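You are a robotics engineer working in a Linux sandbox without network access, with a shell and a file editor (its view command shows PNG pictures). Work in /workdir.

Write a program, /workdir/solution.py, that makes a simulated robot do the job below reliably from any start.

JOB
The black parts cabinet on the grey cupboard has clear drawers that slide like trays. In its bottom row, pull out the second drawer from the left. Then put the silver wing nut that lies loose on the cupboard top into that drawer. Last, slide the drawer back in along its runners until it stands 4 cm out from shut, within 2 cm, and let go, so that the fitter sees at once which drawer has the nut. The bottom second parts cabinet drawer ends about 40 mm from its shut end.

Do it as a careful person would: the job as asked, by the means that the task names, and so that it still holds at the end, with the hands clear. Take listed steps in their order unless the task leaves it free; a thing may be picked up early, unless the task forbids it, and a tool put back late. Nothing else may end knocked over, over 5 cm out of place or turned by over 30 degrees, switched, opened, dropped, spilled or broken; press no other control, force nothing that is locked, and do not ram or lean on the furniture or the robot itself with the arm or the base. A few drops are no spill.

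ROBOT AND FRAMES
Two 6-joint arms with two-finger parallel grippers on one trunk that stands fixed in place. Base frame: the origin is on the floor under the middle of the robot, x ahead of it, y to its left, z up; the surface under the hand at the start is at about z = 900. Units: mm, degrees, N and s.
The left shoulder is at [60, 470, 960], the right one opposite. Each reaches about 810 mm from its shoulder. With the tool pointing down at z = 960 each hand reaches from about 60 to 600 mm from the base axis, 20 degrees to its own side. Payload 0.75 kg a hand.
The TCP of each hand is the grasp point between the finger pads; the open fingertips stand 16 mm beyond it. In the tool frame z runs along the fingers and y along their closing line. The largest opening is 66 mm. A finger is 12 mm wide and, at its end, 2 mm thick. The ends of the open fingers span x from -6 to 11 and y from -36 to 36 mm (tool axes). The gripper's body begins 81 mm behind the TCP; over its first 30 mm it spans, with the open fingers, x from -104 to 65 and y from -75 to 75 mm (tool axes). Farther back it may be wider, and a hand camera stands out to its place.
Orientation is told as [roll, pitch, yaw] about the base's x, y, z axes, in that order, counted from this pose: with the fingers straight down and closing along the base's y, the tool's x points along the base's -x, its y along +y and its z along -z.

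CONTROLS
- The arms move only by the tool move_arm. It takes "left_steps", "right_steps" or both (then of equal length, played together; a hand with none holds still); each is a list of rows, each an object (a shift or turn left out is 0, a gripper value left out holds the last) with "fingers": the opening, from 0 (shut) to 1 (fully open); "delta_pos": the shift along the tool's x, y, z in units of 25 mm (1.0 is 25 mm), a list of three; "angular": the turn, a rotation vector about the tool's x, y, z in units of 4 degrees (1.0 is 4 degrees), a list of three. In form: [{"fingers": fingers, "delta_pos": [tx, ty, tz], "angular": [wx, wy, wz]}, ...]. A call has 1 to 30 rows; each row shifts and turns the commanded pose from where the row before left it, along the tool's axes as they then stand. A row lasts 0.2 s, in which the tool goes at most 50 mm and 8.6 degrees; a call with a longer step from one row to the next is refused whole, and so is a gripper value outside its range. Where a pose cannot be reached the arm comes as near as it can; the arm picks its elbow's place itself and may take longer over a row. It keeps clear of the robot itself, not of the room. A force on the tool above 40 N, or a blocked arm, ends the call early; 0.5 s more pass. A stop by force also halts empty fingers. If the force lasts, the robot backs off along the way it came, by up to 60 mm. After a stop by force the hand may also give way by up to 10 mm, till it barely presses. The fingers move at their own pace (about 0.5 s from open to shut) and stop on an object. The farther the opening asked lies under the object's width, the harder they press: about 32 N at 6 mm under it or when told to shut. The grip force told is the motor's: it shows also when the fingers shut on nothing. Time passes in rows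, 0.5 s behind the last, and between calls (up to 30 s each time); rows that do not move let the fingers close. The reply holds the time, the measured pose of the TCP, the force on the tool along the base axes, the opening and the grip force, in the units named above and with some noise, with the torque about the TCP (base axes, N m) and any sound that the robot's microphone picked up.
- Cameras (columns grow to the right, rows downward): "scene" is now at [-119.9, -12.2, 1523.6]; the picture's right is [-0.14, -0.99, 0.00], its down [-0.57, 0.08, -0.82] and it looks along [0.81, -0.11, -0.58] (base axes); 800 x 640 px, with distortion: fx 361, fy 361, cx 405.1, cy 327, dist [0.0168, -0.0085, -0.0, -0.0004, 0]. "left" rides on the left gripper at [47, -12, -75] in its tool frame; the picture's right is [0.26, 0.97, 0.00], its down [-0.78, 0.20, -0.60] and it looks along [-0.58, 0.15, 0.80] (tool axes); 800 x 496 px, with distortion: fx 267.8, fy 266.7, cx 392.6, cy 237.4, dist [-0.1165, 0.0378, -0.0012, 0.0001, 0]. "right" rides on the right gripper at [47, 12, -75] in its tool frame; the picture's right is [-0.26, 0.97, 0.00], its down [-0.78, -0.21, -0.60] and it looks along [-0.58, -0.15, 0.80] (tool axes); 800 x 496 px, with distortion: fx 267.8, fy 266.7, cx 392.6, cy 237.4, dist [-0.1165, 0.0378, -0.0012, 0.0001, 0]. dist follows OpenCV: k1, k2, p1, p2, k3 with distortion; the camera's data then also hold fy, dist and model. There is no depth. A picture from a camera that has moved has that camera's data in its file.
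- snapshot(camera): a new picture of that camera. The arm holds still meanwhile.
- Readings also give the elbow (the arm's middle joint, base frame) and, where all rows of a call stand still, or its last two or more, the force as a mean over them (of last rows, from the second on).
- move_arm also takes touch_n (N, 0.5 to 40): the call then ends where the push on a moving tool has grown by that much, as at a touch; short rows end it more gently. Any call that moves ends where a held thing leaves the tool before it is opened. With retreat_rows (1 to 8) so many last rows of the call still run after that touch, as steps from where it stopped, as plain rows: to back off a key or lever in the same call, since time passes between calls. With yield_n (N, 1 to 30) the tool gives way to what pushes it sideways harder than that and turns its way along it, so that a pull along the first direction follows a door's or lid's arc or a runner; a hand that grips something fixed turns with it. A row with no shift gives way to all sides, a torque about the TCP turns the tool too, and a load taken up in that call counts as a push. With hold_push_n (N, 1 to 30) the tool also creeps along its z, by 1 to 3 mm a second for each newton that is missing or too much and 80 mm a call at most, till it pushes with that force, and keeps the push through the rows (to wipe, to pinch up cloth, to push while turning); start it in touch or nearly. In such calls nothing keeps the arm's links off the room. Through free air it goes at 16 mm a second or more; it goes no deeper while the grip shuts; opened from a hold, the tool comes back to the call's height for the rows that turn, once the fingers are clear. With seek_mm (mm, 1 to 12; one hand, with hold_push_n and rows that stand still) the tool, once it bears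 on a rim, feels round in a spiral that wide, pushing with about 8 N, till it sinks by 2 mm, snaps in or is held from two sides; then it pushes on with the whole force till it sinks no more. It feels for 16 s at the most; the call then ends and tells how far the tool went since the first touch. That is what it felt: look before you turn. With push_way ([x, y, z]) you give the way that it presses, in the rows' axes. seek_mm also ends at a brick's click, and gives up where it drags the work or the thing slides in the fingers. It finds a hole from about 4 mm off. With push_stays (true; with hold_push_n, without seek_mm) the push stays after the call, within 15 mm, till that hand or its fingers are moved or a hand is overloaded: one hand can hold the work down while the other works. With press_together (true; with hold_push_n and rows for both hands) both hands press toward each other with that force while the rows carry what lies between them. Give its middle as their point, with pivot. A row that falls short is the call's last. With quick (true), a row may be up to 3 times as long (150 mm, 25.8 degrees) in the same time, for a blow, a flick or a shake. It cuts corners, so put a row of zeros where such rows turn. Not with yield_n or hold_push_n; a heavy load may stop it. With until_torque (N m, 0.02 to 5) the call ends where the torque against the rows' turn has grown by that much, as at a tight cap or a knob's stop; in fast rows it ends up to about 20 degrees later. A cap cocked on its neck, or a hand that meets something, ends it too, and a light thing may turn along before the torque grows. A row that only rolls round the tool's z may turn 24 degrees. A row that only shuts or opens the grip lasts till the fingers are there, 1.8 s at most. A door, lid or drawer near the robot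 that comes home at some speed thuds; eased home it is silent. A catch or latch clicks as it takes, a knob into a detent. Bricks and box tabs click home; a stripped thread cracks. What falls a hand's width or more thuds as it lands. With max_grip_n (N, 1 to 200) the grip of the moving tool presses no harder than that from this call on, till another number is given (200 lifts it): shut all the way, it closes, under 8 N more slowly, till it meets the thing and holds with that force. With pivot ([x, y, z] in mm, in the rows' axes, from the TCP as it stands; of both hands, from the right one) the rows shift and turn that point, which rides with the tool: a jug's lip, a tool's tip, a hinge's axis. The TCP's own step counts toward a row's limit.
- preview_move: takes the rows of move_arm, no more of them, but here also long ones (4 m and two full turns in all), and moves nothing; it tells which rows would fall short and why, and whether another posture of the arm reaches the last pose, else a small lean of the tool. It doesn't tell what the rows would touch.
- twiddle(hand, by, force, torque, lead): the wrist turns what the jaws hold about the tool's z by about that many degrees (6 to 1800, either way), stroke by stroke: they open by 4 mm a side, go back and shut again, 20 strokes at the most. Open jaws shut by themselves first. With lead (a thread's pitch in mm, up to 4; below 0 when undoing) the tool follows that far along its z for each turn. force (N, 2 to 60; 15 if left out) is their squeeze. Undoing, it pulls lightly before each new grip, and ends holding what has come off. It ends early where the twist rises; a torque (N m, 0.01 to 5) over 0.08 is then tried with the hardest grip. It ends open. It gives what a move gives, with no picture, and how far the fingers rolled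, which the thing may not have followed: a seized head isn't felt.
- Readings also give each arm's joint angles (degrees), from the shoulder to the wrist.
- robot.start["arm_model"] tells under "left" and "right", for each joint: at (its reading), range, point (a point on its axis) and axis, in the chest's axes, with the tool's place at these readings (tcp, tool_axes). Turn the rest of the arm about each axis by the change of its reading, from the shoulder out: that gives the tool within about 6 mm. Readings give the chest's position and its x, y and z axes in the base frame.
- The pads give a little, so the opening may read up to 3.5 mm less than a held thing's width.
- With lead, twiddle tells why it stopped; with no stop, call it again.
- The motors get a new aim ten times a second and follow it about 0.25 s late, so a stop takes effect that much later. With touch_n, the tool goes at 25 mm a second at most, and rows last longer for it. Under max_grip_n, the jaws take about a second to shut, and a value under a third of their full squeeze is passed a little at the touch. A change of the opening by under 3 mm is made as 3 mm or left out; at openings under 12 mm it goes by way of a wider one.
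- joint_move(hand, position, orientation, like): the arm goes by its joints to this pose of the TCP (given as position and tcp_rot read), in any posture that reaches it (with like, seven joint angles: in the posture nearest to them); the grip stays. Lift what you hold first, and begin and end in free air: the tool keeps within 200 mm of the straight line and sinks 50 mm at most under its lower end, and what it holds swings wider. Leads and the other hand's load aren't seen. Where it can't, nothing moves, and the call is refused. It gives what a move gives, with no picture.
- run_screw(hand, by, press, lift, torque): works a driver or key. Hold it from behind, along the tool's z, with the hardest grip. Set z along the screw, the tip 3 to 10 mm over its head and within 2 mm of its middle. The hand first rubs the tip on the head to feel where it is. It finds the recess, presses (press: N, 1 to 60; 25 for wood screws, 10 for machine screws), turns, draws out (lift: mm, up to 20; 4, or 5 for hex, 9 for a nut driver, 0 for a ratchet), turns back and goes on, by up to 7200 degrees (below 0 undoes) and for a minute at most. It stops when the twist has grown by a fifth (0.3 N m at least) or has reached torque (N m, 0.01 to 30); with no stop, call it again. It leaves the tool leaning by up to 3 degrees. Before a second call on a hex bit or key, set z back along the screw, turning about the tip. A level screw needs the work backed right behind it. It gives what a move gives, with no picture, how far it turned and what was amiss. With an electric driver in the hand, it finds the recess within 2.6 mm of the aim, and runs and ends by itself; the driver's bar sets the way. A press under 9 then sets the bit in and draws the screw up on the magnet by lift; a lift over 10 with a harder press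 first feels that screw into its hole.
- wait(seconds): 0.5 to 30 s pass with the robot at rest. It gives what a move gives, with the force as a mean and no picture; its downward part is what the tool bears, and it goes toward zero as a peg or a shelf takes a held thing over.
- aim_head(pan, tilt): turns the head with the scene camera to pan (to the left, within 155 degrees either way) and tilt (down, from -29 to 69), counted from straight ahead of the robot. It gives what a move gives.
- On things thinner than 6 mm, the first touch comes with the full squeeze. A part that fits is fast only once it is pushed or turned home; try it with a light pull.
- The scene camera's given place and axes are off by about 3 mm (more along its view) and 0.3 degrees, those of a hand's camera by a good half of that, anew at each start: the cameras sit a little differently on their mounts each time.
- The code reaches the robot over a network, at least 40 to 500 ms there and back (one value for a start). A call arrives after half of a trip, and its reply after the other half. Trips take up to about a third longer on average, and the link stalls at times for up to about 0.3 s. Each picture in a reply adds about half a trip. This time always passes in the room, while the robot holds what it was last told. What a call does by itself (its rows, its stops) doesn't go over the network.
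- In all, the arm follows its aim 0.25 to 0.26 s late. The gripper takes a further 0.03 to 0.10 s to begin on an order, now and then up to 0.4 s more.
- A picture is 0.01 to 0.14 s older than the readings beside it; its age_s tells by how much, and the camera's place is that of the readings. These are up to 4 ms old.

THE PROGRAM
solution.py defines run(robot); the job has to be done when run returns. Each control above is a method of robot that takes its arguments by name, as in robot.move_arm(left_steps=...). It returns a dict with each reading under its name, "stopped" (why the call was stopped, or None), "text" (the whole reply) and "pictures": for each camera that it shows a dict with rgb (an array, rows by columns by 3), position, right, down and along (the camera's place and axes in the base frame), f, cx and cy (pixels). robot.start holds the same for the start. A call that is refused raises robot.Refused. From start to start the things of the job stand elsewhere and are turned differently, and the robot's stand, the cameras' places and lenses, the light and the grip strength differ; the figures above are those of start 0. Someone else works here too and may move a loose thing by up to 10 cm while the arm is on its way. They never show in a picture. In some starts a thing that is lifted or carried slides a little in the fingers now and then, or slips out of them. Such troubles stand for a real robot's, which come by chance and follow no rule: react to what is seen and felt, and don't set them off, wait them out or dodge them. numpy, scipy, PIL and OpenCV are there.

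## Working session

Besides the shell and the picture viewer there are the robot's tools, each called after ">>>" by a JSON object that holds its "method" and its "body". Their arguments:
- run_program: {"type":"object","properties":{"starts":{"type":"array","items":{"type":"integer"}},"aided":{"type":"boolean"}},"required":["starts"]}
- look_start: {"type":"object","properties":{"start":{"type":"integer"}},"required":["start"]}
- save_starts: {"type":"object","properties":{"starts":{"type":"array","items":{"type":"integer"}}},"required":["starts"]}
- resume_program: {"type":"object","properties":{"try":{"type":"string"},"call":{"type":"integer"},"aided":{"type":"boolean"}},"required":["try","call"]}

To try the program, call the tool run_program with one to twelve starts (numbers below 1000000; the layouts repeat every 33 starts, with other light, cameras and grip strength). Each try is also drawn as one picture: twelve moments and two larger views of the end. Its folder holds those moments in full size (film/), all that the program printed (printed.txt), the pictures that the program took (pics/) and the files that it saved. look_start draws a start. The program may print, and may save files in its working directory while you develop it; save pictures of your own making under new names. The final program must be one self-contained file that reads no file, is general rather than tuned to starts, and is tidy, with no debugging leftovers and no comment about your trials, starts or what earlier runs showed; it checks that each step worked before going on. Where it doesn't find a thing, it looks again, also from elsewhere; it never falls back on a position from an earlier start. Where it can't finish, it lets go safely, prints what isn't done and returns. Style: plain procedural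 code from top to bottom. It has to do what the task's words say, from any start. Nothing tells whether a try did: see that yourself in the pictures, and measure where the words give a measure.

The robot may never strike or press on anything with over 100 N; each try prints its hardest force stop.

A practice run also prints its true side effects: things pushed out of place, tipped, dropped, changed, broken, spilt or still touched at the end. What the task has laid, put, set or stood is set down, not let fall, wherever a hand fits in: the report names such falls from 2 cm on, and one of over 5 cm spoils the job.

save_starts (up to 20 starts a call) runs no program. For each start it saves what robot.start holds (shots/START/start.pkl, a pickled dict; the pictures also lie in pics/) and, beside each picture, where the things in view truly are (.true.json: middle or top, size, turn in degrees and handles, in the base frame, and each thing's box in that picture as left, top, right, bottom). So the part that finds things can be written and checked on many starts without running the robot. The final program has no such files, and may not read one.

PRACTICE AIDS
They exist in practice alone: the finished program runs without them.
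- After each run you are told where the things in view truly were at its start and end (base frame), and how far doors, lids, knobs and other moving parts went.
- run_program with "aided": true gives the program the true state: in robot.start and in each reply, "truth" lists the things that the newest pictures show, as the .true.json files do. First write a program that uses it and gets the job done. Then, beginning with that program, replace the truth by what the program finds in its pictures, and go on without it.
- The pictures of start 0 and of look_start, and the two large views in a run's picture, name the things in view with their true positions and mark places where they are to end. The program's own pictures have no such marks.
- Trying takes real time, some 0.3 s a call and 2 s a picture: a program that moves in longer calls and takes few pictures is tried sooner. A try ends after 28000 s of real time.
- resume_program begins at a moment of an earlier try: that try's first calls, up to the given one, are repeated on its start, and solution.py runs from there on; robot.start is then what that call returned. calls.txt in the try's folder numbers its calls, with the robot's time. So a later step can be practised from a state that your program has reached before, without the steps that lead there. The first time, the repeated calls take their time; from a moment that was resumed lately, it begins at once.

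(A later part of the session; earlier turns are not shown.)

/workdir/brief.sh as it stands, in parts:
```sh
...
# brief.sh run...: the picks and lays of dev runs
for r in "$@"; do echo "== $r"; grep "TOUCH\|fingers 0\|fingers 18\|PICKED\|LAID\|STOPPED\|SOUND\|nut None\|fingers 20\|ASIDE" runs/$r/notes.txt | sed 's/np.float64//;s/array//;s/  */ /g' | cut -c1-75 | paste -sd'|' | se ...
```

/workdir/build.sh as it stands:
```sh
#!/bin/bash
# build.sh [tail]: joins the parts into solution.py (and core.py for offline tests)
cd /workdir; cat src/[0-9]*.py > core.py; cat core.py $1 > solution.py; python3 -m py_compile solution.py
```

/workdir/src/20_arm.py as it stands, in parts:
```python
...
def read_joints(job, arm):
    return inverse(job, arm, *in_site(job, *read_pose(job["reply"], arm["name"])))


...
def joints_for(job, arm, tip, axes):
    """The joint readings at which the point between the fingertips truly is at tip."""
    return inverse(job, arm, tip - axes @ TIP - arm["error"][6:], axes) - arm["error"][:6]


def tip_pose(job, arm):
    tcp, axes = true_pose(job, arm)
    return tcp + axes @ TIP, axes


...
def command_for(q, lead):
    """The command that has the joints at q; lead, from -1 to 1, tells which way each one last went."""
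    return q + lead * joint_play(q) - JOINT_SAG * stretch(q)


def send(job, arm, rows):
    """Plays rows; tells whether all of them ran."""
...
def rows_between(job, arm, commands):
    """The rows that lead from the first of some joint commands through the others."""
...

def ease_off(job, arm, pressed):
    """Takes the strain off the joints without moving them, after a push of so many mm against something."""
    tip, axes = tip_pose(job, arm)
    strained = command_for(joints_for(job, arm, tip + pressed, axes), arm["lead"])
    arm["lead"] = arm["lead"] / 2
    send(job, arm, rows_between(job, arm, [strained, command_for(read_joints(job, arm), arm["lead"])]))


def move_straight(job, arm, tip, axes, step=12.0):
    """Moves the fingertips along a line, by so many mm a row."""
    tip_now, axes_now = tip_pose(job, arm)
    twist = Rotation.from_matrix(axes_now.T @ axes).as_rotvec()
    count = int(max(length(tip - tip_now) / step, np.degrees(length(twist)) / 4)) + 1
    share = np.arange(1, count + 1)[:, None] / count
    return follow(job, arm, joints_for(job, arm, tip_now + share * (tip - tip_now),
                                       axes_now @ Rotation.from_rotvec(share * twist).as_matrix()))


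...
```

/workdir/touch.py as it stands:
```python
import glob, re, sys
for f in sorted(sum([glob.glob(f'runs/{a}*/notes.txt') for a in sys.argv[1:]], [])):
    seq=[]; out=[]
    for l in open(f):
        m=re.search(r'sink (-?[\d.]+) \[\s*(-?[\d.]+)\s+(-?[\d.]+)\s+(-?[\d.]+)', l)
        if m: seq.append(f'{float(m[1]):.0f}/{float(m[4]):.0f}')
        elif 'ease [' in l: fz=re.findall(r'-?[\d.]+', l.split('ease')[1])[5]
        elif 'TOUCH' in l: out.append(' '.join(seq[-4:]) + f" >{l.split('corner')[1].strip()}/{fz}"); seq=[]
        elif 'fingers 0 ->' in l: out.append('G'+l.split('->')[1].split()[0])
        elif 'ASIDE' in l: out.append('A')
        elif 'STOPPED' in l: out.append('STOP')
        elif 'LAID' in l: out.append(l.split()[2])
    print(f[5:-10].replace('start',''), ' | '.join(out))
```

>>> {"method": "run_program", "body": {"starts": [321,17,7,128,119,52], "aided": true}}

```text
start 321: the program ran to its end; ended at 204 s after 109 calls; force stops 0; side effects: none; picture: runs/026_start321/film.png
truly, at the start (base frame, mm): bottom second parts cabinet drawer middle [638.0, 19.0, 929.0], slid to 0.0 (shut 0.0, open 125.0); wing nut middle [419.0, -40.0, 910.0], turned 107.0 degrees; washer middle [614.0, 112.0, 1132.0], turned -76.0 degrees; nut middle [614.0, 22.0, 1135.0], turned -74.0 degrees; nut middle [614.0, 119.0, 1062.0], turned -57.0 degrees; washer middle [615.0, -176.0, 1132.0], turned -70.0 degrees; top left parts cabinet drawer middle [638.0, 116.0, 1148.0], slid to 0.0 (shut 0.0, open 125.0); second left parts cabinet drawer middle [638.0, 116.0, 1075.0], slid to 0.0 (shut 0.0, open 125.0); top second parts cabinet drawer middle [638.0, 19.0, 1148.0], slid to 0.0 (shut 0.0, open 125.0); top right parts cabinet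 drawer middle [638.0, -175.0, 1148.0], slid to 0.0 (shut 0.0, open 125.0); top third parts cabinet drawer middle [638.0, -78.0, 1148.0], slid to 0.0 (shut 0.0, open 125.0); second second parts cabinet drawer middle [638.0, 19.0, 1075.0], slid to 0.0 (shut 0.0, open 125.0); washer middle [659.0, 117.0, 1132.0], turned -64.0 degrees; second right parts cabinet drawer middle [638.0, -175.0, 1075.0], slid to 0.0 (shut 0.0, open 125.0); second third parts cabinet drawer middle [638.0, -78.0, 1075.0], slid to 0.0 (shut 0.0, open 125.0); nut middle [659.0, 19.0, 1135.0], turned -55.0 degrees
truly, at the end (base frame, mm): bottom second parts cabinet drawer middle [600.0, 19.0, 929.0], slid to 37.7 (shut 0.0, open 125.0); wing nut middle [600.0, 13.0, 921.0], turned 179.0 degrees; bottom second parts cabinet drawer inside top [602.0, 19.0, 912.0], turned -90.0 degrees; safety goggles middle [468.0, 480.0, 997.0], turned -100.0 degrees; measuring jug middle [495.0, -400.0, 972.0], turned -70.0 degrees; top tool cabinet drawer middle [419.0, 650.0, 872.0], slid to 0.0 (shut 0.0, open 375.0); torch middle [468.0, 800.0, 982.0], turned -70.0 degrees; second tool cabinet drawer middle [419.0, 650.0, 779.0], slid to 0.0 (shut 0.0, open 375.0)
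truly, parts that move: bottom second parts cabinet drawer slides from 0 (shut) to 125 (open) mm: 0 at the start, 0 to 124.8 on the way, 37.7 at the end; top left parts cabinet drawer slides from 0 (shut) to 125 (open) mm: 0 at the start, 0 to 0 on the way, 0 at the end; second left parts cabinet drawer slides from 0 (shut) to 125 (open) mm: 0 at the start, 0 to 0 on the way, 0 at the end; top second parts cabinet drawer slides from 0 (shut) to 125 (open) mm: 0 at the start, 0 to 0 on the way, 0 at the end; top right parts cabinet drawer slides from 0 (shut) to 125 (open) mm: 0 at the start, 0 to 0 on the way, 0 at the end; top third parts cabinet drawer slides from 0 (shut) to 125 (open) mm: 0 at the start, 0 to 0 on the way, 0 at the end; second second parts cabinet drawer slides from 0 (shut) to 125 (open) mm: 0 at the start, 0 to 0 on the way, 0 at the end; second right parts cabinet drawer slides from 0 (shut) to 125 (open) mm: 0 at the start, 0 to 0 on the way, 0 at the end
Done: the wing nut is in the drawer, which stands 40 mm out.

start 17: the program ran to its end; ended at 135 s after 78 calls; force stops 0; side effects: none; picture: runs/026_start17/film.png
truly, at the start (base frame, mm): bottom second parts cabinet drawer middle [788.0, 169.0, 929.0], slid to 0.0 (shut 0.0, open 125.0); wing nut middle [500.0, 50.0, 910.0], turned -117.0 degrees; bottom second parts cabinet drawer inside top [790.0, 169.0, 912.0], turned -90.0 degrees; measuring jug middle [594.0, -250.0, 972.0], turned -70.0 degrees
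truly, at the end (base frame, mm): bottom second parts cabinet drawer middle [748.0, 169.0, 929.0], slid to 40.1 (shut 0.0, open 125.0); wing nut middle [764.0, 149.0, 918.0], turned 14.0 degrees; bottom second parts cabinet drawer inside top [749.0, 169.0, 912.0], turned -90.0 degrees; safety goggles middle [618.0, 630.0, 997.0], turned -100.0 degrees
truly, parts that move: bottom second parts cabinet drawer slides from 0 (shut) to 125 (open) mm: 0 at the start, 0 to 124.8 on the way, 40.1 at the end; second left parts cabinet drawer slides from 0 (shut) to 125 (open) mm: 0 at the start, 0 to 0 on the way, 0 at the end; second second parts cabinet drawer slides from 0 (shut) to 125 (open) mm: 0 at the start, 0 to 0 on the way, 0 at the end; third left parts cabinet drawer slides from 0 (shut) to 125 (open) mm: 0 at the start, 0 to 0 on the way, 0 at the end; third second parts cabinet drawer slides from 0 (shut) to 125 (open) mm: 0 at the start, 0 to 0 on the way, 0 at the end; top left parts cabinet drawer slides from 0 (shut) to 125 (open) mm: 0 at the start, 0 to 0 on the way, 0 at the end; top second parts cabinet drawer slides from 0 (shut) to 125 (open) mm: 0 at the start, 0 to 0 on the way, 0 at the end; bottom left parts cabinet drawer slides from 0 (shut) to 125 (open) mm: 0 at the start, 0 to 0 on the way, 0 at the end
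Done: the wing nut is in the drawer, which stands 41 mm out.

start 7: the program ran to its end; ended at 199 s after 116 calls; force stops 0; side effects: none; picture: runs/026_start7/film.png
truly, at the start (base frame, mm): bottom second parts cabinet drawer middle [688.0, 68.0, 929.0], slid to 0.0 (shut 0.0, open 125.0); wing nut middle [509.0, -87.0, 910.0], turned -168.0 degrees; bottom second parts cabinet drawer inside top [690.0, 68.0, 912.0], turned -90.0 degrees; safety goggles middle [518.0, 530.0, 997.0], turned -100.0 degrees; top tool cabinet drawer middle [469.0, 700.0, 872.0], slid to 0.0 (shut 0.0, open 375.0); torch middle [518.0, 850.0, 982.0], turned -70.0 degrees; washer middle [664.0, -126.0, 1132.0], turned -70.0 degrees; measuring jug middle [544.0, -350.0, 972.0], turned -70.0 degrees; top right parts cabinet drawer middle [688.0, -126.0, 1148.0], slid to 0.0 (shut 0.0, open 125.0); second right parts cabinet drawer middle [688.0, -126.0, 1075.0], slid to 0.0 (shut 0.0, open 125.0); top third parts cabinet drawer middle [688.0, -29.0, 1148.0], slid to 0.0 (shut 0.0, open 125.0); second third parts cabinet drawer middle [688.0, -29.0, 1075.0], slid to 0.0 (shut 0.0, open 125.0); second tool cabinet drawer middle [469.0, 700.0, 779.0], slid to 0.0 (shut 0.0, open 375.0); nut middle [665.0, 72.0, 1135.0], turned -74.0 degrees; washer middle [709.0, -123.0, 1132.0], turned -60.0 degrees; third right parts cabinet drawer middle [688.0, -126.0, 1002.0], slid to 0.0 (shut 0.0, open 125.0)
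truly, at the end (base frame, mm): bottom second parts cabinet drawer middle [650.0, 68.0, 929.0], slid to 38.1 (shut 0.0, open 125.0); wing nut middle [643.0, 62.0, 921.0], turned 179.0 degrees; bottom second parts cabinet drawer inside top [651.0, 68.0, 912.0], turned -90.0 degrees; safety goggles middle [518.0, 530.0, 997.0], turned -100.0 degrees; measuring jug middle [544.0, -350.0, 972.0], turned -70.0 degrees; top tool cabinet drawer middle [469.0, 700.0, 872.0], slid to 0.0 (shut 0.0, open 375.0)
truly, parts that move: bottom second parts cabinet drawer slides from 0 (shut) to 125 (open) mm: 0 at the start, 0 to 124.8 on the way, 38.1 at the end; top tool cabinet drawer slides from 0 (shut) to 375 (open) mm: 0 at the start, 0 to 0 on the way, 0 at the end; top right parts cabinet drawer slides from 0 (shut) to 125 (open) mm: 0 at the start, 0 to 0 on the way, 0 at the end; second right parts cabinet drawer slides from 0 (shut) to 125 (open) mm: 0 at the start, 0 to 0 on the way, 0 at the end; top third parts cabinet drawer slides from 0 (shut) to 125 (open) mm: 0 at the start, 0 to 0 on the way, 0 at the end; second third parts cabinet drawer slides from 0 (shut) to 125 (open) mm: 0 at the start, 0 to 0 on the way, 0 at the end; second tool cabinet drawer slides from 0 (shut) to 375 (open) mm: 0 at the start, 0 to 0 on the way, 0 at the end; third right parts cabinet drawer slides from 0 (shut) to 125 (open) mm: 0 at the start, 0 to 0 on the way, 0 at the end
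Done: the wing nut is in the drawer, which stands 39 mm out.

start 128: the program ran to its end; ended at 125 s after 76 calls; force stops 0; side effects: none; picture: runs/026_start128/film.png
truly, at the start (base frame, mm): bottom second parts cabinet drawer middle [688.0, 68.0, 929.0], slid to 0.0 (shut 0.0, open 125.0); wing nut middle [421.0, -74.0, 910.0], turned -118.0 degrees; bottom second parts cabinet drawer inside top [690.0, 68.0, 912.0], turned -90.0 degrees; measuring jug middle [527.0, -350.0, 972.0], turned -70.0 degrees; washer middle [664.0, 162.0, 1132.0], turned -76.0 degrees; nut middle [664.0, 72.0, 1135.0], turned -74.0 degrees; nut middle [664.0, 169.0, 1062.0], turned -57.0 degrees; top left parts cabinet drawer middle [688.0, 166.0, 1148.0], slid to 0.0 (shut 0.0, open 125.0); top second parts cabinet drawer middle [688.0, 68.0, 1148.0], slid to 0.0 (shut 0.0, open 125.0); second left parts cabinet drawer middle [688.0, 166.0, 1075.0], slid to 0.0 (shut 0.0, open 125.0); second second parts cabinet drawer middle [688.0, 68.0, 1075.0], slid to 0.0 (shut 0.0, open 125.0); washer middle [709.0, 167.0, 1132.0], turned -64.0 degrees
truly, at the end (base frame, mm): bottom second parts cabinet drawer middle [649.0, 68.0, 929.0], slid to 38.4 (shut 0.0, open 125.0); wing nut middle [641.0, 60.0, 921.0], turned -26.0 degrees; bottom second parts cabinet drawer inside top [651.0, 68.0, 912.0], turned -90.0 degrees; safety goggles middle [518.0, 530.0, 997.0], turned -100.0 degrees; measuring jug middle [527.0, -350.0, 972.0], turned -70.0 degrees; top tool cabinet drawer middle [469.0, 700.0, 872.0], slid to 0.0 (shut 0.0, open 375.0)
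truly, parts that move: bottom second parts cabinet drawer slides from 0 (shut) to 125 (open) mm: 0 at the start, 0 to 124.7 on the way, 38.4 at the end; top left parts cabinet drawer slides from 0 (shut) to 125 (open) mm: 0 at the start, 0 to 0 on the way, 0 at the end; top second parts cabinet drawer slides from 0 (shut) to 125 (open) mm: 0 at the start, 0 to 0 on the way, 0 at the end; second left parts cabinet drawer slides from 0 (shut) to 125 (open) mm: 0 at the start, 0 to 0 on the way, 0 at the end; second second parts cabinet drawer slides from 0 (shut) to 125 (open) mm: 0 at the start, 0 to 0 on the way, 0 at the end; top tool cabinet drawer slides from 0 (shut) to 375 (open) mm: 0 at the start, 0 to 0 on the way, 0 at the end; third left parts cabinet drawer slides from 0 (shut) to 125 (open) mm: 0 at the start, 0 to 0 on the way, 0 at the end; third second parts cabinet drawer slides from 0 (shut) to 125 (open) mm: 0 at the start, 0 to 0 on the way, 0 at the end
Done: the wing nut is in the drawer, which stands 40 mm out.

start 119: the program ran to its end; ended at 125 s after 84 calls; force stops 0; side effects: none; picture: runs/026_start119/film.png
truly, at the start (base frame, mm): bottom second parts cabinet drawer middle [638.0, -382.0, 929.0], slid to 0.0 (shut 0.0, open 125.0); wing nut middle [373.0, -485.0, 910.0], turned 160.0 degrees; bottom second parts cabinet drawer inside top [639.0, -382.0, 912.0], turned -90.0 degrees; torch middle [468.0, 400.0, 982.0], turned -70.0 degrees; nut middle [614.0, -378.0, 1135.0], turned -74.0 degrees; washer middle [614.0, -288.0, 1132.0], turned -76.0 degrees; top second parts cabinet drawer middle [638.0, -382.0, 1148.0], slid to 0.0 (shut 0.0, open 125.0); nut middle [614.0, -281.0, 1062.0], turned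 -57.0 degrees; second second parts cabinet drawer middle [638.0, -382.0, 1075.0], slid to 0.0 (shut 0.0, open 125.0); top left parts cabinet drawer middle [638.0, -285.0, 1148.0], slid to 0.0 (shut 0.0, open 125.0); top third parts cabinet drawer middle [638.0, -479.0, 1148.0], slid to 0.0 (shut 0.0, open 125.0); nut middle [659.0, -381.0, 1135.0], turned -55.0 degrees; second left parts cabinet drawer middle [638.0, -285.0, 1075.0], slid to 0.0 (shut 0.0, open 125.0); second third parts cabinet drawer middle [638.0, -479.0, 1075.0], slid to 0.0 (shut 0.0, open 125.0); third second parts cabinet drawer middle [638.0, -382.0, 1002.0], slid to 0.0 (shut 0.0, open 125.0); washer middle [659.0, -284.0, 1132.0], turned -64.0 degrees
truly, at the end (base frame, mm): bottom second parts cabinet drawer middle [601.0, -382.0, 929.0], slid to 37.1 (shut 0.0, open 125.0); wing nut middle [596.0, -376.0, 921.0], turned 179.0 degrees; bottom second parts cabinet drawer inside top [602.0, -382.0, 912.0], turned -90.0 degrees; torch middle [468.0, 400.0, 982.0], turned -70.0 degrees; nut middle [614.0, -378.0, 1135.0], turned -74.0 degrees; washer middle [614.0, -576.0, 1132.0], turned -70.0 degrees; top third parts cabinet drawer middle [638.0, -479.0, 1148.0], slid to 0.0 (shut 0.0, open 125.0); top second parts cabinet drawer middle [638.0, -382.0, 1148.0], slid to 0.0 (shut 0.0, open 125.0); second third parts cabinet drawer middle [638.0, -479.0, 1075.0], slid to 0.0 (shut 0.0, open 125.0); top right parts cabinet drawer middle [638.0, -576.0, 1148.0], slid to 0.0 (shut 0.0, open 125.0); second second parts cabinet drawer middle [638.0, -382.0, 1075.0], slid to 0.0 (shut 0.0, open 125.0); top tool cabinet drawer middle [419.0, 250.0, 872.0], slid to 0.0 (shut 0.0, open 375.0);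 washer middle [614.0, -288.0, 1132.0], turned -76.0 degrees; second right parts cabinet drawer middle [638.0, -576.0, 1075.0], slid to 0.0 (shut 0.0, open 125.0); nut middle [659.0, -381.0, 1135.0], turned -55.0 degrees; third third parts cabinet drawer middle [638.0, -479.0, 1002.0], slid to 0.0 (shut 0.0, open 125.0)
truly, parts that move: bottom second parts cabinet drawer slides from 0 (shut) to 125 (open) mm: 0 at the start, 0 to 124.8 on the way, 37.1 at the end; top second parts cabinet drawer slides from 0 (shut) to 125 (open) mm: 0 at the start, 0 to 0 on the way, 0 at the end; second second parts cabinet drawer slides from 0 (shut) to 125 (open) mm: 0 at the start, 0 to 0 on the way, 0 at the end; top left parts cabinet drawer slides from 0 (shut) to 125 (open) mm: 0 at the start, 0 to 0 on the way, 0 at the end; top third parts cabinet drawer slides from 0 (shut) to 125 (open) mm: 0 at the start, 0 to 0 on the way, 0 at the end; second left parts cabinet drawer slides from 0 (shut) to 125 (open) mm: 0 at the start, 0 to 0 on the way, 0 at the end; second third parts cabinet drawer slides from 0 (shut) to 125 (open) mm: 0 at the start, 0 to 0 on the way, 0 at the end; third second parts cabinet drawer slides from 0 (shut) to 125 (open) mm: 0 at the start, 0 to 0 on the way, 0 at the end
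Done: the wing nut is in the drawer, which stands 39 mm out.

start 52: the program ran to its end; ended at 254 s after 154 calls; force stops 0; side effects: none; picture: runs/026_start52/film.png
truly, at the start (base frame, mm): bottom second parts cabinet drawer middle [688.0, 68.0, 929.0], slid to 0.0 (shut 0.0, open 125.0); wing nut middle [448.0, -9.0, 910.0], turned 90.0 degrees; bottom second parts cabinet drawer inside top [690.0, 68.0, 912.0], turned -90.0 degrees; measuring jug middle [418.0, -350.0, 972.0], turned -70.0 degrees; washer middle [664.0, 162.0, 1132.0], turned -76.0 degrees; nut middle [664.0, 169.0, 1062.0], turned -57.0 degrees; nut middle [664.0, 72.0, 1135.0], turned -74.0 degrees; top left parts cabinet drawer middle [688.0, 166.0, 1148.0], slid to 0.0 (shut 0.0, open 125.0); washer middle [665.0, -126.0, 1132.0], turned -70.0 degrees; second left parts cabinet drawer middle [688.0, 166.0, 1075.0], slid to 0.0 (shut 0.0, open 125.0); top second parts cabinet drawer middle [688.0, 68.0, 1148.0], slid to 0.0 (shut 0.0, open 125.0); washer middle [709.0, 167.0, 1132.0], turned -64.0 degrees; safety goggles middle [518.0, 530.0, 997.0], turned -100.0 degrees; top right parts cabinet drawer middle [688.0, -125.0, 1148.0], slid to 0.0 (shut 0.0, open 125.0); top third parts cabinet drawer middle [688.0, -29.0, 1148.0], slid to 0.0 (shut 0.0, open 125.0); second second parts cabinet drawer middle [688.0, 68.0, 1075.0], slid to 0.0 (shut 0.0, open 125.0)
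truly, at the end (base frame, mm): bottom second parts cabinet drawer middle [648.0, 68.0, 929.0], slid to 40.1 (shut 0.0, open 125.0); wing nut middle [641.0, 61.0, 921.0], turned -5.0 degrees; bottom second parts cabinet drawer inside top [649.0, 68.0, 912.0], turned -90.0 degrees; measuring jug middle [418.0, -350.0, 972.0], turned -70.0 degrees; safety goggles middle [518.0, 530.0, 997.0], turned -100.0 degrees; top tool cabinet drawer middle [469.0, 700.0, 872.0], slid to 0.0 (shut 0.0, open 375.0)
truly, parts that move: bottom second parts cabinet drawer slides from 0 (shut) to 125 (open) mm: 0 at the start, 0 to 124.8 on the way, 40.1 at the end; top left parts cabinet drawer slides from 0 (shut) to 125 (open) mm: 0 at the start, 0 to 0 on the way, 0 at the end; second left parts cabinet drawer slides from 0 (shut) to 125 (open) mm: 0 at the start, 0 to 0 on the way, 0 at the end; top second parts cabinet drawer slides from 0 (shut) to 125 (open) mm: 0 at the start, 0 to 0 on the way, 0 at the end; top right parts cabinet drawer slides from 0 (shut) to 125 (open) mm: 0 at the start, 0 to 0 on the way, 0 at the end; top third parts cabinet drawer slides from 0 (shut) to 125 (open) mm: 0 at the start, 0 to 0 on the way, 0 at the end; second second parts cabinet drawer slides from 0 (shut) to 125 (open) mm: 0 at the start, 0 to 0 on the way, 0 at the end; second right parts cabinet drawer slides from 0 (shut) to 125 (open) mm: 0 at the start, 0 to 0 on the way, 0 at the end
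Done: the wing nut is in the drawer, which stands 40 mm out.
```

```bash
cd /workdir && python3 touch.py 026; for r in 026_start17; do grep -v "nudge\|sink\|ease\| move \|cand" runs/$r/notes.txt | sed 's/np.float64//;s/array//;s/  */ /g' | cut -c1-140 | sed -n 14,40p; done
```

```text
026_119 2/0 0/6 0/12 0/12 >0.7/-4. | 3/6 1/4 0/6 0/11 >0.6/-4. | 0/4 0/15 0/13 >0.7/-3. | G11.5 | True
026_128 8/-0 6/1 6/3 6/5 >8.2/-3. | 6/1 6/4 6/9 >6.6/1. | G13.0 | True
026_17 6/11 6/13 6/12 >8.2/-3. | 8/-3 6/-1 6/0 6/2 >9.1/4. | 7/2 6/0 6/4 >11.0/0. | G1.9 | True
026_321 1/0 -0/5 -0/6 -0/4 >2.4/-5. | -0/-0 -0/12 -0/2 >1.9/-1. | G11.7 | 8/6 5/4 5/7 5/7 >4.7/-3. | A | 5/2 4/5 4/5 3/9 >4.3/-4. | 3/3 3/8 3/6 >3.7/-3. | G11.7 | True
026_52 4/3 2/4 3/1 2/5 >4.4/-4. | 5/3 3/1 2/4 3/3 >3.9/2. | 2/0 2/6 2/8 >2.5/0. | G11.7 | 4/5 2/-1 2/3 2/2 >2.2/-4. | A | 5/6 2/8 2/11 2/9 >2.6/-3. | 3/6 2/13 2/3 >4.7/-3. | G11.5 | 7/6 6/3 6/4 >6.0/-2. | A | 6/5 4/9 4/5 4/13 >4.2/3. | 5/0 5/8 5/4 >6.7/-4. | G11.5 | True
026_7 5/5 2/2 1/4 1/4 >2.9/-4. | -1/3 -1/6 -1/3 >-0.6/-4. | G11.8 | 5/7 2/2 2/9 2/7 >1.9/-2. | A | 8/7 5/4 5/10 5/2 >5.0/-0. | 5/3 5/7 5/4 >5.4/2. | G11.8 | True
[37] SLID 125.0 124.4
[44] travel 20 l [-456.8 300.5 253.7] [ 0. 0. -0.] miss [-1.9 -1.8 -0.5] q [ 1. -107. 85. -0. 109. 1.]
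[45] scene 6 Tout 124.8 Tnut [-217.7 -120.8 8.7] y-117.0 t0
[45] nut (0.85, ([-218.7, -118.3, 5. ]), 60)
[45] hindrance -0.0
[56] travel 23 l [-218.7 -118.3 62. ] [ 3. -31. -107.] miss [-3.2 1.6 -5.6] q [-35. -37. 37. -28. 77. 74.]
[56] look 7 l tip [-221.9 -116.7 56.4] gap 35.9 Tout 124.8 Tnut [-217.7 -120.8 8.7] y-117.0 t0
[56] nut (0.81, ([-212.4, -125.8, 5. ]), 60)
[59] look 8 l tip [-212.7 -129.7 28.3] gap 35.9 Tout 124.8 Tnut [-217.7 -120.8 8.7] y-117.0 t0
[59] nut (0.8, ([-213.2, -124.7, 5. ]), 66)
[65] TOUCH [-214.7 -127.2 12. ] corner 8.2
[65] look 9 l tip [-214.7 -127.2 12. ] gap 35.9 Tout 124.8 Tnut [-217.7 -120.8 8.7] y-117.0 t0
[65] nut (0.65, ([-212. , -114.7, 13.2]), 66)
[74] TOUCH [-212.7 -114.5 12.4] corner 9.1
[75] fingers 18.0 -> 18.1 0.0 tip [-212.9 -114. 10.5]
[79] TOUCH [-212.9 -113.7 13.9] corner 11.0
[81] fingers 0 -> 1.9 33.2 tip [-212.9 -113.8 13.8]
[83] PICKED (([-213.7, -127.8, 2. , 3.4, -30.7, -106.6]), 36.0, (4.2))
[88] travel 48 l [-64.3 -6.2 103.5] [ -6. -36. 1.] miss [-1.8 -1.7 -6.3] q [-32. -37. 32. 15. 60. -33.]
[88] look 10 l tip [-66. -8.1 92.7] gap 1.9 Tout 124.8 Tnut [-60.7 -8.8 94.7] y-2.0 t9
[90] look 11 l tip [-53.8 -6.1 86.3] gap 1.9 Tout 124.8 Tnut [-47.7 -7.8 87.7] y-2.0 t10
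[95] look 12 l tip [-51.7 -5.8 53.2] gap 1.9 Tout 124.8 Tnut [-45.7 -6.8 54.7] y-2.0 t9
[100] fingers 20.0 -> 19.7 0.0 tip [-52.3 -7.9 27.8]
[105] fingers 66.0 -> 65.6 0.0 tip [-53.5 -6.7 104.9]
[105] LAID True [-52.3 -6.2 22.9 -5.9 -35.6 0.8]
[105] look 13 l tip [-53.9 -6.3 103.6] gap 65.6 Tout 124.8 Tnut [-38.7 -21.8 16.7] y14.0 t90
[105] nut (0.72, ([-39.9, -15.7, 17. ]), 24)
```

```bash
cd /workdir && python3 - <<'EOF'
p='src/20_arm.py'; s=open(p).read()
old=s[s.index('def ease_off'):s.index('def move_straight')]
new='''def ease_off(job, arm, pressed):
    """Takes the strain off the joints without moving them, after a push of so many mm against something."""
    tip, axes = tip_pose(job, arm)
    strained, eased = joints_for(job, arm, tip + pressed, axes), read_joints(job, arm)
    send(job, arm, rows_between(job, arm, [command_for(q, arm["lead"]) for q in (strained, eased)]))


'''
open(p,'w').write(s.replace(old,new))
EOF
./build.sh dev.py
```

```text
(no output)
```

>>> {"method": "run_program", "body": {"starts": [321,17,50,128,119,52], "aided": true}}

```text
start 321: the program ran to its end; ended at 202 s after 109 calls; force stops 0; side effects: none; picture: runs/027_start321/film.png
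truly, at the start (base frame, mm): bottom second parts cabinet drawer middle [638.0, 19.0, 929.0], slid to 0.0 (shut 0.0, open 125.0); wing nut middle [419.0, -40.0, 910.0], turned 107.0 degrees; washer middle [614.0, 112.0, 1132.0], turned -76.0 degrees; nut middle [614.0, 22.0, 1135.0], turned -74.0 degrees; nut middle [614.0, 119.0, 1062.0], turned -57.0 degrees; washer middle [615.0, -176.0, 1132.0], turned -70.0 degrees; top left parts cabinet drawer middle [638.0, 116.0, 1148.0], slid to 0.0 (shut 0.0, open 125.0); second left parts cabinet drawer middle [638.0, 116.0, 1075.0], slid to 0.0 (shut 0.0, open 125.0); top second parts cabinet drawer middle [638.0, 19.0, 1148.0], slid to 0.0 (shut 0.0, open 125.0); top right parts cabinet drawer middle [638.0, -175.0, 1148.0], slid to 0.0 (shut 0.0, open 125.0); top third parts cabinet drawer middle [638.0, -78.0, 1148.0], slid to 0.0 (shut 0.0, open 125.0); second second parts cabinet drawer middle [638.0, 19.0, 1075.0], slid to 0.0 (shut 0.0, open 125.0); washer middle [659.0, 117.0, 1132.0], turned -64.0 degrees; second right parts cabinet drawer middle [638.0, -175.0, 1075.0], slid to 0.0 (shut 0.0, open 125.0); second third parts cabinet drawer middle [638.0, -78.0, 1075.0], slid to 0.0 (shut 0.0, open 125.0); nut middle [659.0, 19.0, 1135.0], turned -55.0 degrees
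truly, at the end (base frame, mm): bottom second parts cabinet drawer middle [602.0, 19.0, 929.0], slid to 36.1 (shut 0.0, open 125.0); wing nut middle [596.0, 9.0, 921.0], turned 176.0 degrees; bottom second parts cabinet drawer inside top [603.0, 19.0, 912.0], turned -90.0 degrees; safety goggles middle [468.0, 480.0, 997.0], turned -100.0 degrees; measuring jug middle [495.0, -400.0, 972.0], turned -70.0 degrees; top tool cabinet drawer middle [419.0, 650.0, 872.0], slid to 0.0 (shut 0.0, open 375.0); torch middle [468.0, 800.0, 982.0], turned -70.0 degrees
truly, parts that move: bottom second parts cabinet drawer slides from 0 (shut) to 125 (open) mm: 0 at the start, 0 to 124.8 on the way, 36.1 at the end; top left parts cabinet drawer slides from 0 (shut) to 125 (open) mm: 0 at the start, 0 to 0 on the way, 0 at the end; second left parts cabinet drawer slides from 0 (shut) to 125 (open) mm: 0 at the start, 0 to 0 on the way, 0 at the end; top second parts cabinet drawer slides from 0 (shut) to 125 (open) mm: 0 at the start, 0 to 0 on the way, 0 at the end; top right parts cabinet drawer slides from 0 (shut) to 125 (open) mm: 0 at the start, 0 to 0 on the way, 0 at the end; top third parts cabinet drawer slides from 0 (shut) to 125 (open) mm: 0 at the start, 0 to 0 on the way, 0 at the end; second second parts cabinet drawer slides from 0 (shut) to 125 (open) mm: 0 at the start, 0 to 0 on the way, 0 at the end; second right parts cabinet drawer slides from 0 (shut) to 125 (open) mm: 0 at the start, 0 to 0 on the way, 0 at the end
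Done: the wing nut is in the drawer, which stands 38 mm out.

start 17: the program ran to its end; ended at 129 s after 74 calls; force stops 0; side effects: none; picture: runs/027_start17/film.png
truly, at the start (base frame, mm): bottom second parts cabinet drawer middle [788.0, 169.0, 929.0], slid to 0.0 (shut 0.0, open 125.0); wing nut middle [500.0, 50.0, 910.0], turned -117.0 degrees; bottom second parts cabinet drawer inside top [790.0, 169.0, 912.0], turned -90.0 degrees; measuring jug middle [594.0, -250.0, 972.0], turned -70.0 degrees
truly, at the end (base frame, mm): bottom second parts cabinet drawer middle [751.0, 169.0, 929.0], slid to 36.7 (shut 0.0, open 125.0); wing nut middle [765.0, 148.0, 918.0], turned 19.0 degrees; bottom second parts cabinet drawer inside top [753.0, 169.0, 912.0], turned -90.0 degrees; safety goggles middle [618.0, 630.0, 997.0], turned -100.0 degrees
truly, parts that move: bottom second parts cabinet drawer slides from 0 (shut) to 125 (open) mm: 0 at the start, 0 to 122.9 on the way, 36.7 at the end; second left parts cabinet drawer slides from 0 (shut) to 125 (open) mm: 0 at the start, 0 to 0 on the way, 0 at the end; second second parts cabinet drawer slides from 0 (shut) to 125 (open) mm: 0 at the start, 0 to 0 on the way, 0 at the end; third left parts cabinet drawer slides from 0 (shut) to 125 (open) mm: 0 at the start, 0 to 0 on the way, 0 at the end; third second parts cabinet drawer slides from 0 (shut) to 125 (open) mm: 0 at the start, 0 to 0 on the way, 0 at the end; top left parts cabinet drawer slides from 0 (shut) to 125 (open) mm: 0 at the start, 0 to 0 on the way, 0 at the end; top second parts cabinet drawer slides from 0 (shut) to 125 (open) mm: 0 at the start, 0 to 0 on the way, 0 at the end; bottom left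 parts cabinet drawer slides from 0 (shut) to 125 (open) mm: 0 at the start, 0 to 0 on the way, 0 at the end
Done: the wing nut is in the drawer, which stands 39 mm out.

start 50: the program ran to its end; ended at 122 s after 75 calls; force stops 0; side effects: none; picture: runs/027_start50/film.png
truly, at the start (base frame, mm): bottom second parts cabinet drawer middle [788.0, 169.0, 929.0], slid to 0.0 (shut 0.0, open 125.0); wing nut middle [500.0, 50.0, 910.0], turned -117.0 degrees; measuring jug middle [594.0, -250.0, 972.0], turned -70.0 degrees
truly, at the end (base frame, mm): bottom second parts cabinet drawer middle [750.0, 169.0, 929.0], slid to 37.9 (shut 0.0, open 125.0); wing nut middle [755.0, 159.0, 921.0], turned -10.0 degrees; safety goggles middle [618.0, 630.0, 997.0], turned -100.0 degrees; measuring jug middle [594.0, -250.0, 972.0], turned -70.0 degrees
truly, parts that move: bottom second parts cabinet drawer slides from 0 (shut) to 125 (open) mm: 0 at the start, 0 to 124.8 on the way, 37.9 at the end; second left parts cabinet drawer slides from 0 (shut) to 125 (open) mm: 0 at the start, 0 to 0 on the way, 0 at the end; second second parts cabinet drawer slides from 0 (shut) to 125 (open) mm: 0 at the start, 0 to 0 on the way, 0 at the end; third left parts cabinet drawer slides from 0 (shut) to 125 (open) mm: 0 at the start, 0 to 0 on the way, 0 at the end; third second parts cabinet drawer slides from 0 (shut) to 125 (open) mm: 0 at the start, 0 to 0 on the way, 0 at the end; top left parts cabinet drawer slides from 0 (shut) to 125 (open) mm: 0 at the start, 0 to 0 on the way, 0 at the end; top second parts cabinet drawer slides from 0 (shut) to 125 (open) mm: 0 at the start, 0 to 0 on the way, 0 at the end; bottom left parts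 cabinet drawer slides from 0 (shut) to 125 (open) mm: 0 at the start, 0 to 0 on the way, 0 at the end
Done: the wing nut is in the drawer, which stands 40 mm out.

start 128: the program ran to its end; ended at 126 s after 78 calls; force stops 1, the hardest at 40 N; side effects: none; picture: runs/027_start128/film.png
truly, at the start (base frame, mm): bottom second parts cabinet drawer middle [688.0, 68.0, 929.0], slid to 0.0 (shut 0.0, open 125.0); wing nut middle [421.0, -74.0, 910.0], turned -118.0 degrees; bottom second parts cabinet drawer inside top [690.0, 68.0, 912.0], turned -90.0 degrees; measuring jug middle [527.0, -350.0, 972.0], turned -70.0 degrees; washer middle [664.0, 162.0, 1132.0], turned -76.0 degrees; nut middle [664.0, 72.0, 1135.0], turned -74.0 degrees; nut middle [664.0, 169.0, 1062.0], turned -57.0 degrees; top left parts cabinet drawer middle [688.0, 166.0, 1148.0], slid to 0.0 (shut 0.0, open 125.0); top second parts cabinet drawer middle [688.0, 68.0, 1148.0], slid to 0.0 (shut 0.0, open 125.0); second left parts cabinet drawer middle [688.0, 166.0, 1075.0], slid to 0.0 (shut 0.0, open 125.0); second second parts cabinet drawer middle [688.0, 68.0, 1075.0], slid to 0.0 (shut 0.0, open 125.0); washer middle [709.0, 167.0, 1132.0], turned -64.0 degrees
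truly, at the end (base frame, mm): bottom second parts cabinet drawer middle [648.0, 68.0, 929.0], slid to 40.3 (shut 0.0, open 125.0); wing nut middle [626.0, 62.0, 921.0], turned -1.0 degrees; bottom second parts cabinet drawer inside top [649.0, 68.0, 912.0], turned -90.0 degrees; safety goggles middle [518.0, 530.0, 997.0], turned -100.0 degrees; measuring jug middle [527.0, -350.0, 972.0], turned -70.0 degrees; top tool cabinet drawer middle [469.0, 700.0, 872.0], slid to 0.0 (shut 0.0, open 375.0)
truly, parts that move: bottom second parts cabinet drawer slides from 0 (shut) to 125 (open) mm: 0 at the start, 0 to 124.8 on the way, 40.3 at the end; top left parts cabinet drawer slides from 0 (shut) to 125 (open) mm: 0 at the start, 0 to 0 on the way, 0 at the end; top second parts cabinet drawer slides from 0 (shut) to 125 (open) mm: 0 at the start, 0 to 0 on the way, 0 at the end; second left parts cabinet drawer slides from 0 (shut) to 125 (open) mm: 0 at the start, 0 to 0 on the way, 0 at the end; second second parts cabinet drawer slides from 0 (shut) to 125 (open) mm: 0 at the start, 0 to 0 on the way, 0 at the end; top tool cabinet drawer slides from 0 (shut) to 375 (open) mm: 0 at the start, 0 to 0 on the way, 0 at the end; third left parts cabinet drawer slides from 0 (shut) to 125 (open) mm: 0 at the start, 0 to 0 on the way, 0 at the end; third second parts cabinet drawer slides from 0 (shut) to 125 (open) mm: 0 at the start, 0 to 0 on the way, 0 at the end
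The left arm was stopped in row 3 (left hand): the force on the tool passed its limit at 40 N (the readings are from after the stop); the commanded pose is now the measured one
Done: the wing nut is in the drawer, which stands 41 mm out.

start 119: the program ran to its end; ended at 115 s after 75 calls; force stops 0; side effects: none; picture: runs/027_start119/film.png
truly, at the start (base frame, mm): bottom second parts cabinet drawer middle [638.0, -382.0, 929.0], slid to 0.0 (shut 0.0, open 125.0); wing nut middle [373.0, -485.0, 910.0], turned 160.0 degrees; bottom second parts cabinet drawer inside top [639.0, -382.0, 912.0], turned -90.0 degrees; torch middle [468.0, 400.0, 982.0], turned -70.0 degrees; nut middle [614.0, -378.0, 1135.0], turned -74.0 degrees; washer middle [614.0, -288.0, 1132.0], turned -76.0 degrees; top second parts cabinet drawer middle [638.0, -382.0, 1148.0], slid to 0.0 (shut 0.0, open 125.0); nut middle [614.0, -281.0, 1062.0], turned -57.0 degrees; second second parts cabinet drawer middle [638.0, -382.0, 1075.0], slid to 0.0 (shut 0.0, open 125.0); top left parts cabinet drawer middle [638.0, -285.0, 1148.0], slid to 0.0 (shut 0.0, open 125.0); top third parts cabinet drawer middle [638.0, -479.0, 1148.0], slid to 0.0 (shut 0.0, open 125.0); nut middle [659.0, -381.0, 1135.0], turned -55.0 degrees; second left parts cabinet drawer middle [638.0, -285.0, 1075.0], slid to 0.0 (shut 0.0, open 125.0); second third parts cabinet drawer middle [638.0, -479.0, 1075.0], slid to 0.0 (shut 0.0, open 125.0); third second parts cabinet drawer middle [638.0, -382.0, 1002.0], slid to 0.0 (shut 0.0, open 125.0); washer middle [659.0, -284.0, 1132.0], turned -64.0 degrees
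truly, at the end (base frame, mm): bottom second parts cabinet drawer middle [598.0, -382.0, 929.0], slid to 39.9 (shut 0.0, open 125.0); wing nut middle [599.0, -381.0, 921.0], turned 180.0 degrees; bottom second parts cabinet drawer inside top [600.0, -382.0, 912.0], turned -90.0 degrees; torch middle [468.0, 400.0, 982.0], turned -70.0 degrees; nut middle [614.0, -378.0, 1135.0], turned -74.0 degrees; washer middle [614.0, -576.0, 1132.0], turned -70.0 degrees; top third parts cabinet drawer middle [638.0, -479.0, 1148.0], slid to 0.0 (shut 0.0, open 125.0); top second parts cabinet drawer middle [638.0, -382.0, 1148.0], slid to 0.0 (shut 0.0, open 125.0); second third parts cabinet drawer middle [638.0, -479.0, 1075.0], slid to 0.0 (shut 0.0, open 125.0); top right parts cabinet drawer middle [638.0, -576.0, 1148.0], slid to 0.0 (shut 0.0, open 125.0); second second parts cabinet drawer middle [638.0, -382.0, 1075.0], slid to 0.0 (shut 0.0, open 125.0); washer middle [614.0, -288.0, 1132.0], turned -76.0 degrees; top tool cabinet drawer middle [419.0, 250.0, 872.0], slid to 0.0 (shut 0.0, open 375.0); second right parts cabinet drawer middle [638.0, -576.0, 1075.0], slid to 0.0 (shut 0.0, open 125.0); nut middle [659.0, -381.0, 1135.0], turned -55.0 degrees; third third parts cabinet drawer middle [638.0, -479.0, 1002.0], slid to 0.0 (shut 0.0, open 125.0)
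truly, parts that move: bottom second parts cabinet drawer slides from 0 (shut) to 125 (open) mm: 0 at the start, 0 to 124.8 on the way, 39.9 at the end; top second parts cabinet drawer slides from 0 (shut) to 125 (open) mm: 0 at the start, 0 to 0 on the way, 0 at the end; second second parts cabinet drawer slides from 0 (shut) to 125 (open) mm: 0 at the start, 0 to 0 on the way, 0 at the end; top left parts cabinet drawer slides from 0 (shut) to 125 (open) mm: 0 at the start, 0 to 0 on the way, 0 at the end; top third parts cabinet drawer slides from 0 (shut) to 125 (open) mm: 0 at the start, 0 to 0 on the way, 0 at the end; second left parts cabinet drawer slides from 0 (shut) to 125 (open) mm: 0 at the start, 0 to 0 on the way, 0 at the end; second third parts cabinet drawer slides from 0 (shut) to 125 (open) mm: 0 at the start, 0 to 0 on the way, 0 at the end; third second parts cabinet drawer slides from 0 (shut) to 125 (open) mm: 0 at the start, 0 to 0 on the way, 0 at the end
Done: the wing nut is in the drawer, which stands 40 mm out.

start 52: the program ran to its end; ended at 177 s after 115 calls; force stops 0; side effects: none; picture: runs/027_start52/film.png
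truly, at the start (base frame, mm): bottom second parts cabinet drawer middle [688.0, 68.0, 929.0], slid to 0.0 (shut 0.0, open 125.0); wing nut middle [448.0, -9.0, 910.0], turned 90.0 degrees; bottom second parts cabinet drawer inside top [690.0, 68.0, 912.0], turned -90.0 degrees; measuring jug middle [418.0, -350.0, 972.0], turned -70.0 degrees; washer middle [664.0, 162.0, 1132.0], turned -76.0 degrees; nut middle [664.0, 169.0, 1062.0], turned -57.0 degrees; nut middle [664.0, 72.0, 1135.0], turned -74.0 degrees; top left parts cabinet drawer middle [688.0, 166.0, 1148.0], slid to 0.0 (shut 0.0, open 125.0); washer middle [665.0, -126.0, 1132.0], turned -70.0 degrees; second left parts cabinet drawer middle [688.0, 166.0, 1075.0], slid to 0.0 (shut 0.0, open 125.0); top second parts cabinet drawer middle [688.0, 68.0, 1148.0], slid to 0.0 (shut 0.0, open 125.0); washer middle [709.0, 167.0, 1132.0], turned -64.0 degrees; safety goggles middle [518.0, 530.0, 997.0], turned -100.0 degrees; top right parts cabinet drawer middle [688.0, -125.0, 1148.0], slid to 0.0 (shut 0.0, open 125.0); top third parts cabinet drawer middle [688.0, -29.0, 1148.0], slid to 0.0 (shut 0.0, open 125.0); second second parts cabinet drawer middle [688.0, 68.0, 1075.0], slid to 0.0 (shut 0.0, open 125.0)
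truly, at the end (base frame, mm): bottom second parts cabinet drawer middle [648.0, 68.0, 929.0], slid to 39.9 (shut 0.0, open 125.0); wing nut middle [644.0, 63.0, 921.0], turned 9.0 degrees; bottom second parts cabinet drawer inside top [650.0, 68.0, 912.0], turned -90.0 degrees; measuring jug middle [418.0, -350.0, 972.0], turned -70.0 degrees; safety goggles middle [518.0, 530.0, 997.0], turned -100.0 degrees; top tool cabinet drawer middle [469.0, 700.0, 872.0], slid to 0.0 (shut 0.0, open 375.0)
truly, parts that move: bottom second parts cabinet drawer slides from 0 (shut) to 125 (open) mm: 0 at the start, 0 to 124.8 on the way, 39.9 at the end; top left parts cabinet drawer slides from 0 (shut) to 125 (open) mm: 0 at the start, 0 to 0 on the way, 0 at the end; second left parts cabinet drawer slides from 0 (shut) to 125 (open) mm: 0 at the start, 0 to 0 on the way, 0 at the end; top second parts cabinet drawer slides from 0 (shut) to 125 (open) mm: 0 at the start, 0 to 0 on the way, 0 at the end; top right parts cabinet drawer slides from 0 (shut) to 125 (open) mm: 0 at the start, 0 to 0 on the way, 0 at the end; top third parts cabinet drawer slides from 0 (shut) to 125 (open) mm: 0 at the start, 0 to 0 on the way, 0 at the end; second second parts cabinet drawer slides from 0 (shut) to 125 (open) mm: 0 at the start, 0 to 0 on the way, 0 at the end; second right parts cabinet drawer slides from 0 (shut) to 125 (open) mm: 0 at the start, 0 to 0 on the way, 0 at the end
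Done: the wing nut is in the drawer, which stands 41 mm out.
```

```bash
cd /workdir && python3 touch.py 027; grep -h "fingers 0 ->\|fingers 18" runs/027*/notes.txt | cut -c1-60 | paste - -
```

```text
027_119 3/6 0/3 -0/8 -0/12 >-0.2/1. | -0/4 -1/10 >-0.3/1. | G11.5 | True
027_128 8/8 8/-0 8/8 8/8 >8.4/-4. | 8/-2 8/-2 8/2 >8.3/-4. | G1.8 | STOP | True
027_17 8/6 6/6 6/3 6/7 >6.1/1. | 8/-0 6/3 6/5 6/4 >5.9/5. | 6/9 6/4 >5.9/-2. | G11.6 | True
027_321 5/6 0/1 -0/-0 -0/9 >-0.1/-2. | -0/2 -0/2 >-0.2/-2. | G11.7 | 2/3 -0/6 -0/2 -0/8 >-0.1/2. | A | 6/6 4/5 4/5 4/11 >3.8/3. | 3/3 3/9 >3.2/-1. | G11.7 | True
027_50 6/9 6/2 6/7 >6.4/1. | 13/6 7/-2 6/6 6/11 >6.4/3. | 6/8 6/2 >6.4/-3. | G11.6 | True
027_52 5/4 2/0 2/5 2/2 >2.2/-2. | 2/6 2/13 >2.1/1. | G11.8 | 4/2 3/0 3/6 3/4 >3.0/-1. | A | 8/6 4/5 4/12 4/7 >4.4/-2. | 10/1 6/-3 6/3 6/-1 >6.0/-3. | 6/5 6/3 >5.7/-3. | G13.3 | True
[62]  fingers 18.0 -> 18.5 1.0 tip [-194.  -106.2    0.8]	[66]  fingers 0 -> 11.5 32.2 tip [-195.4 -106.8    1. ]
[70]  fingers 18.0 -> 18.3 0.6 tip [-197.4 -158.4   11.9]	[74]  fingers 0 -> 1.8 33.4 tip [-196.3 -159.5   11.8]
[73]  fingers 18.0 -> 17.8 0.6 tip [-215.1 -116.8    8.7]	[78]  fingers 0 -> 11.6 32.8 tip [-215.5 -116.5    8.9]
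[41]  fingers 18.0 -> 18.0 0.4 tip [-145.9  -59.6    2.2]	[45]  fingers 0 -> 11.7 26.2 tip [-146.8  -59.4    2.3]
[138]  fingers 18.0 -> 17.6 0.4 tip [-207.4   92.     5.3]	[143]  fingers 0 -> 11.7 27.0 tip [-208.2   92.9    5.1]
[70]  fingers 18.0 -> 18.4 0.1 tip [-214.8 -117.2    9.3]	[74]  fingers 0 -> 11.6 33.1 tip [-214.8 -116.6    9.2]
[69]  fingers 18.0 -> 17.9 0.0 tip [-170.9  -75.5    4.4]	[72]  fingers 0 -> 11.8 20.9 tip [-170.3  -75.7    4.3]
[124]  fingers 18.0 -> 17.8 0.1 tip [-208.3 -104.     8. ]	[128]  fingers 0 -> 13.3 21.0 tip [-207.9 -103.2    7.9]
```

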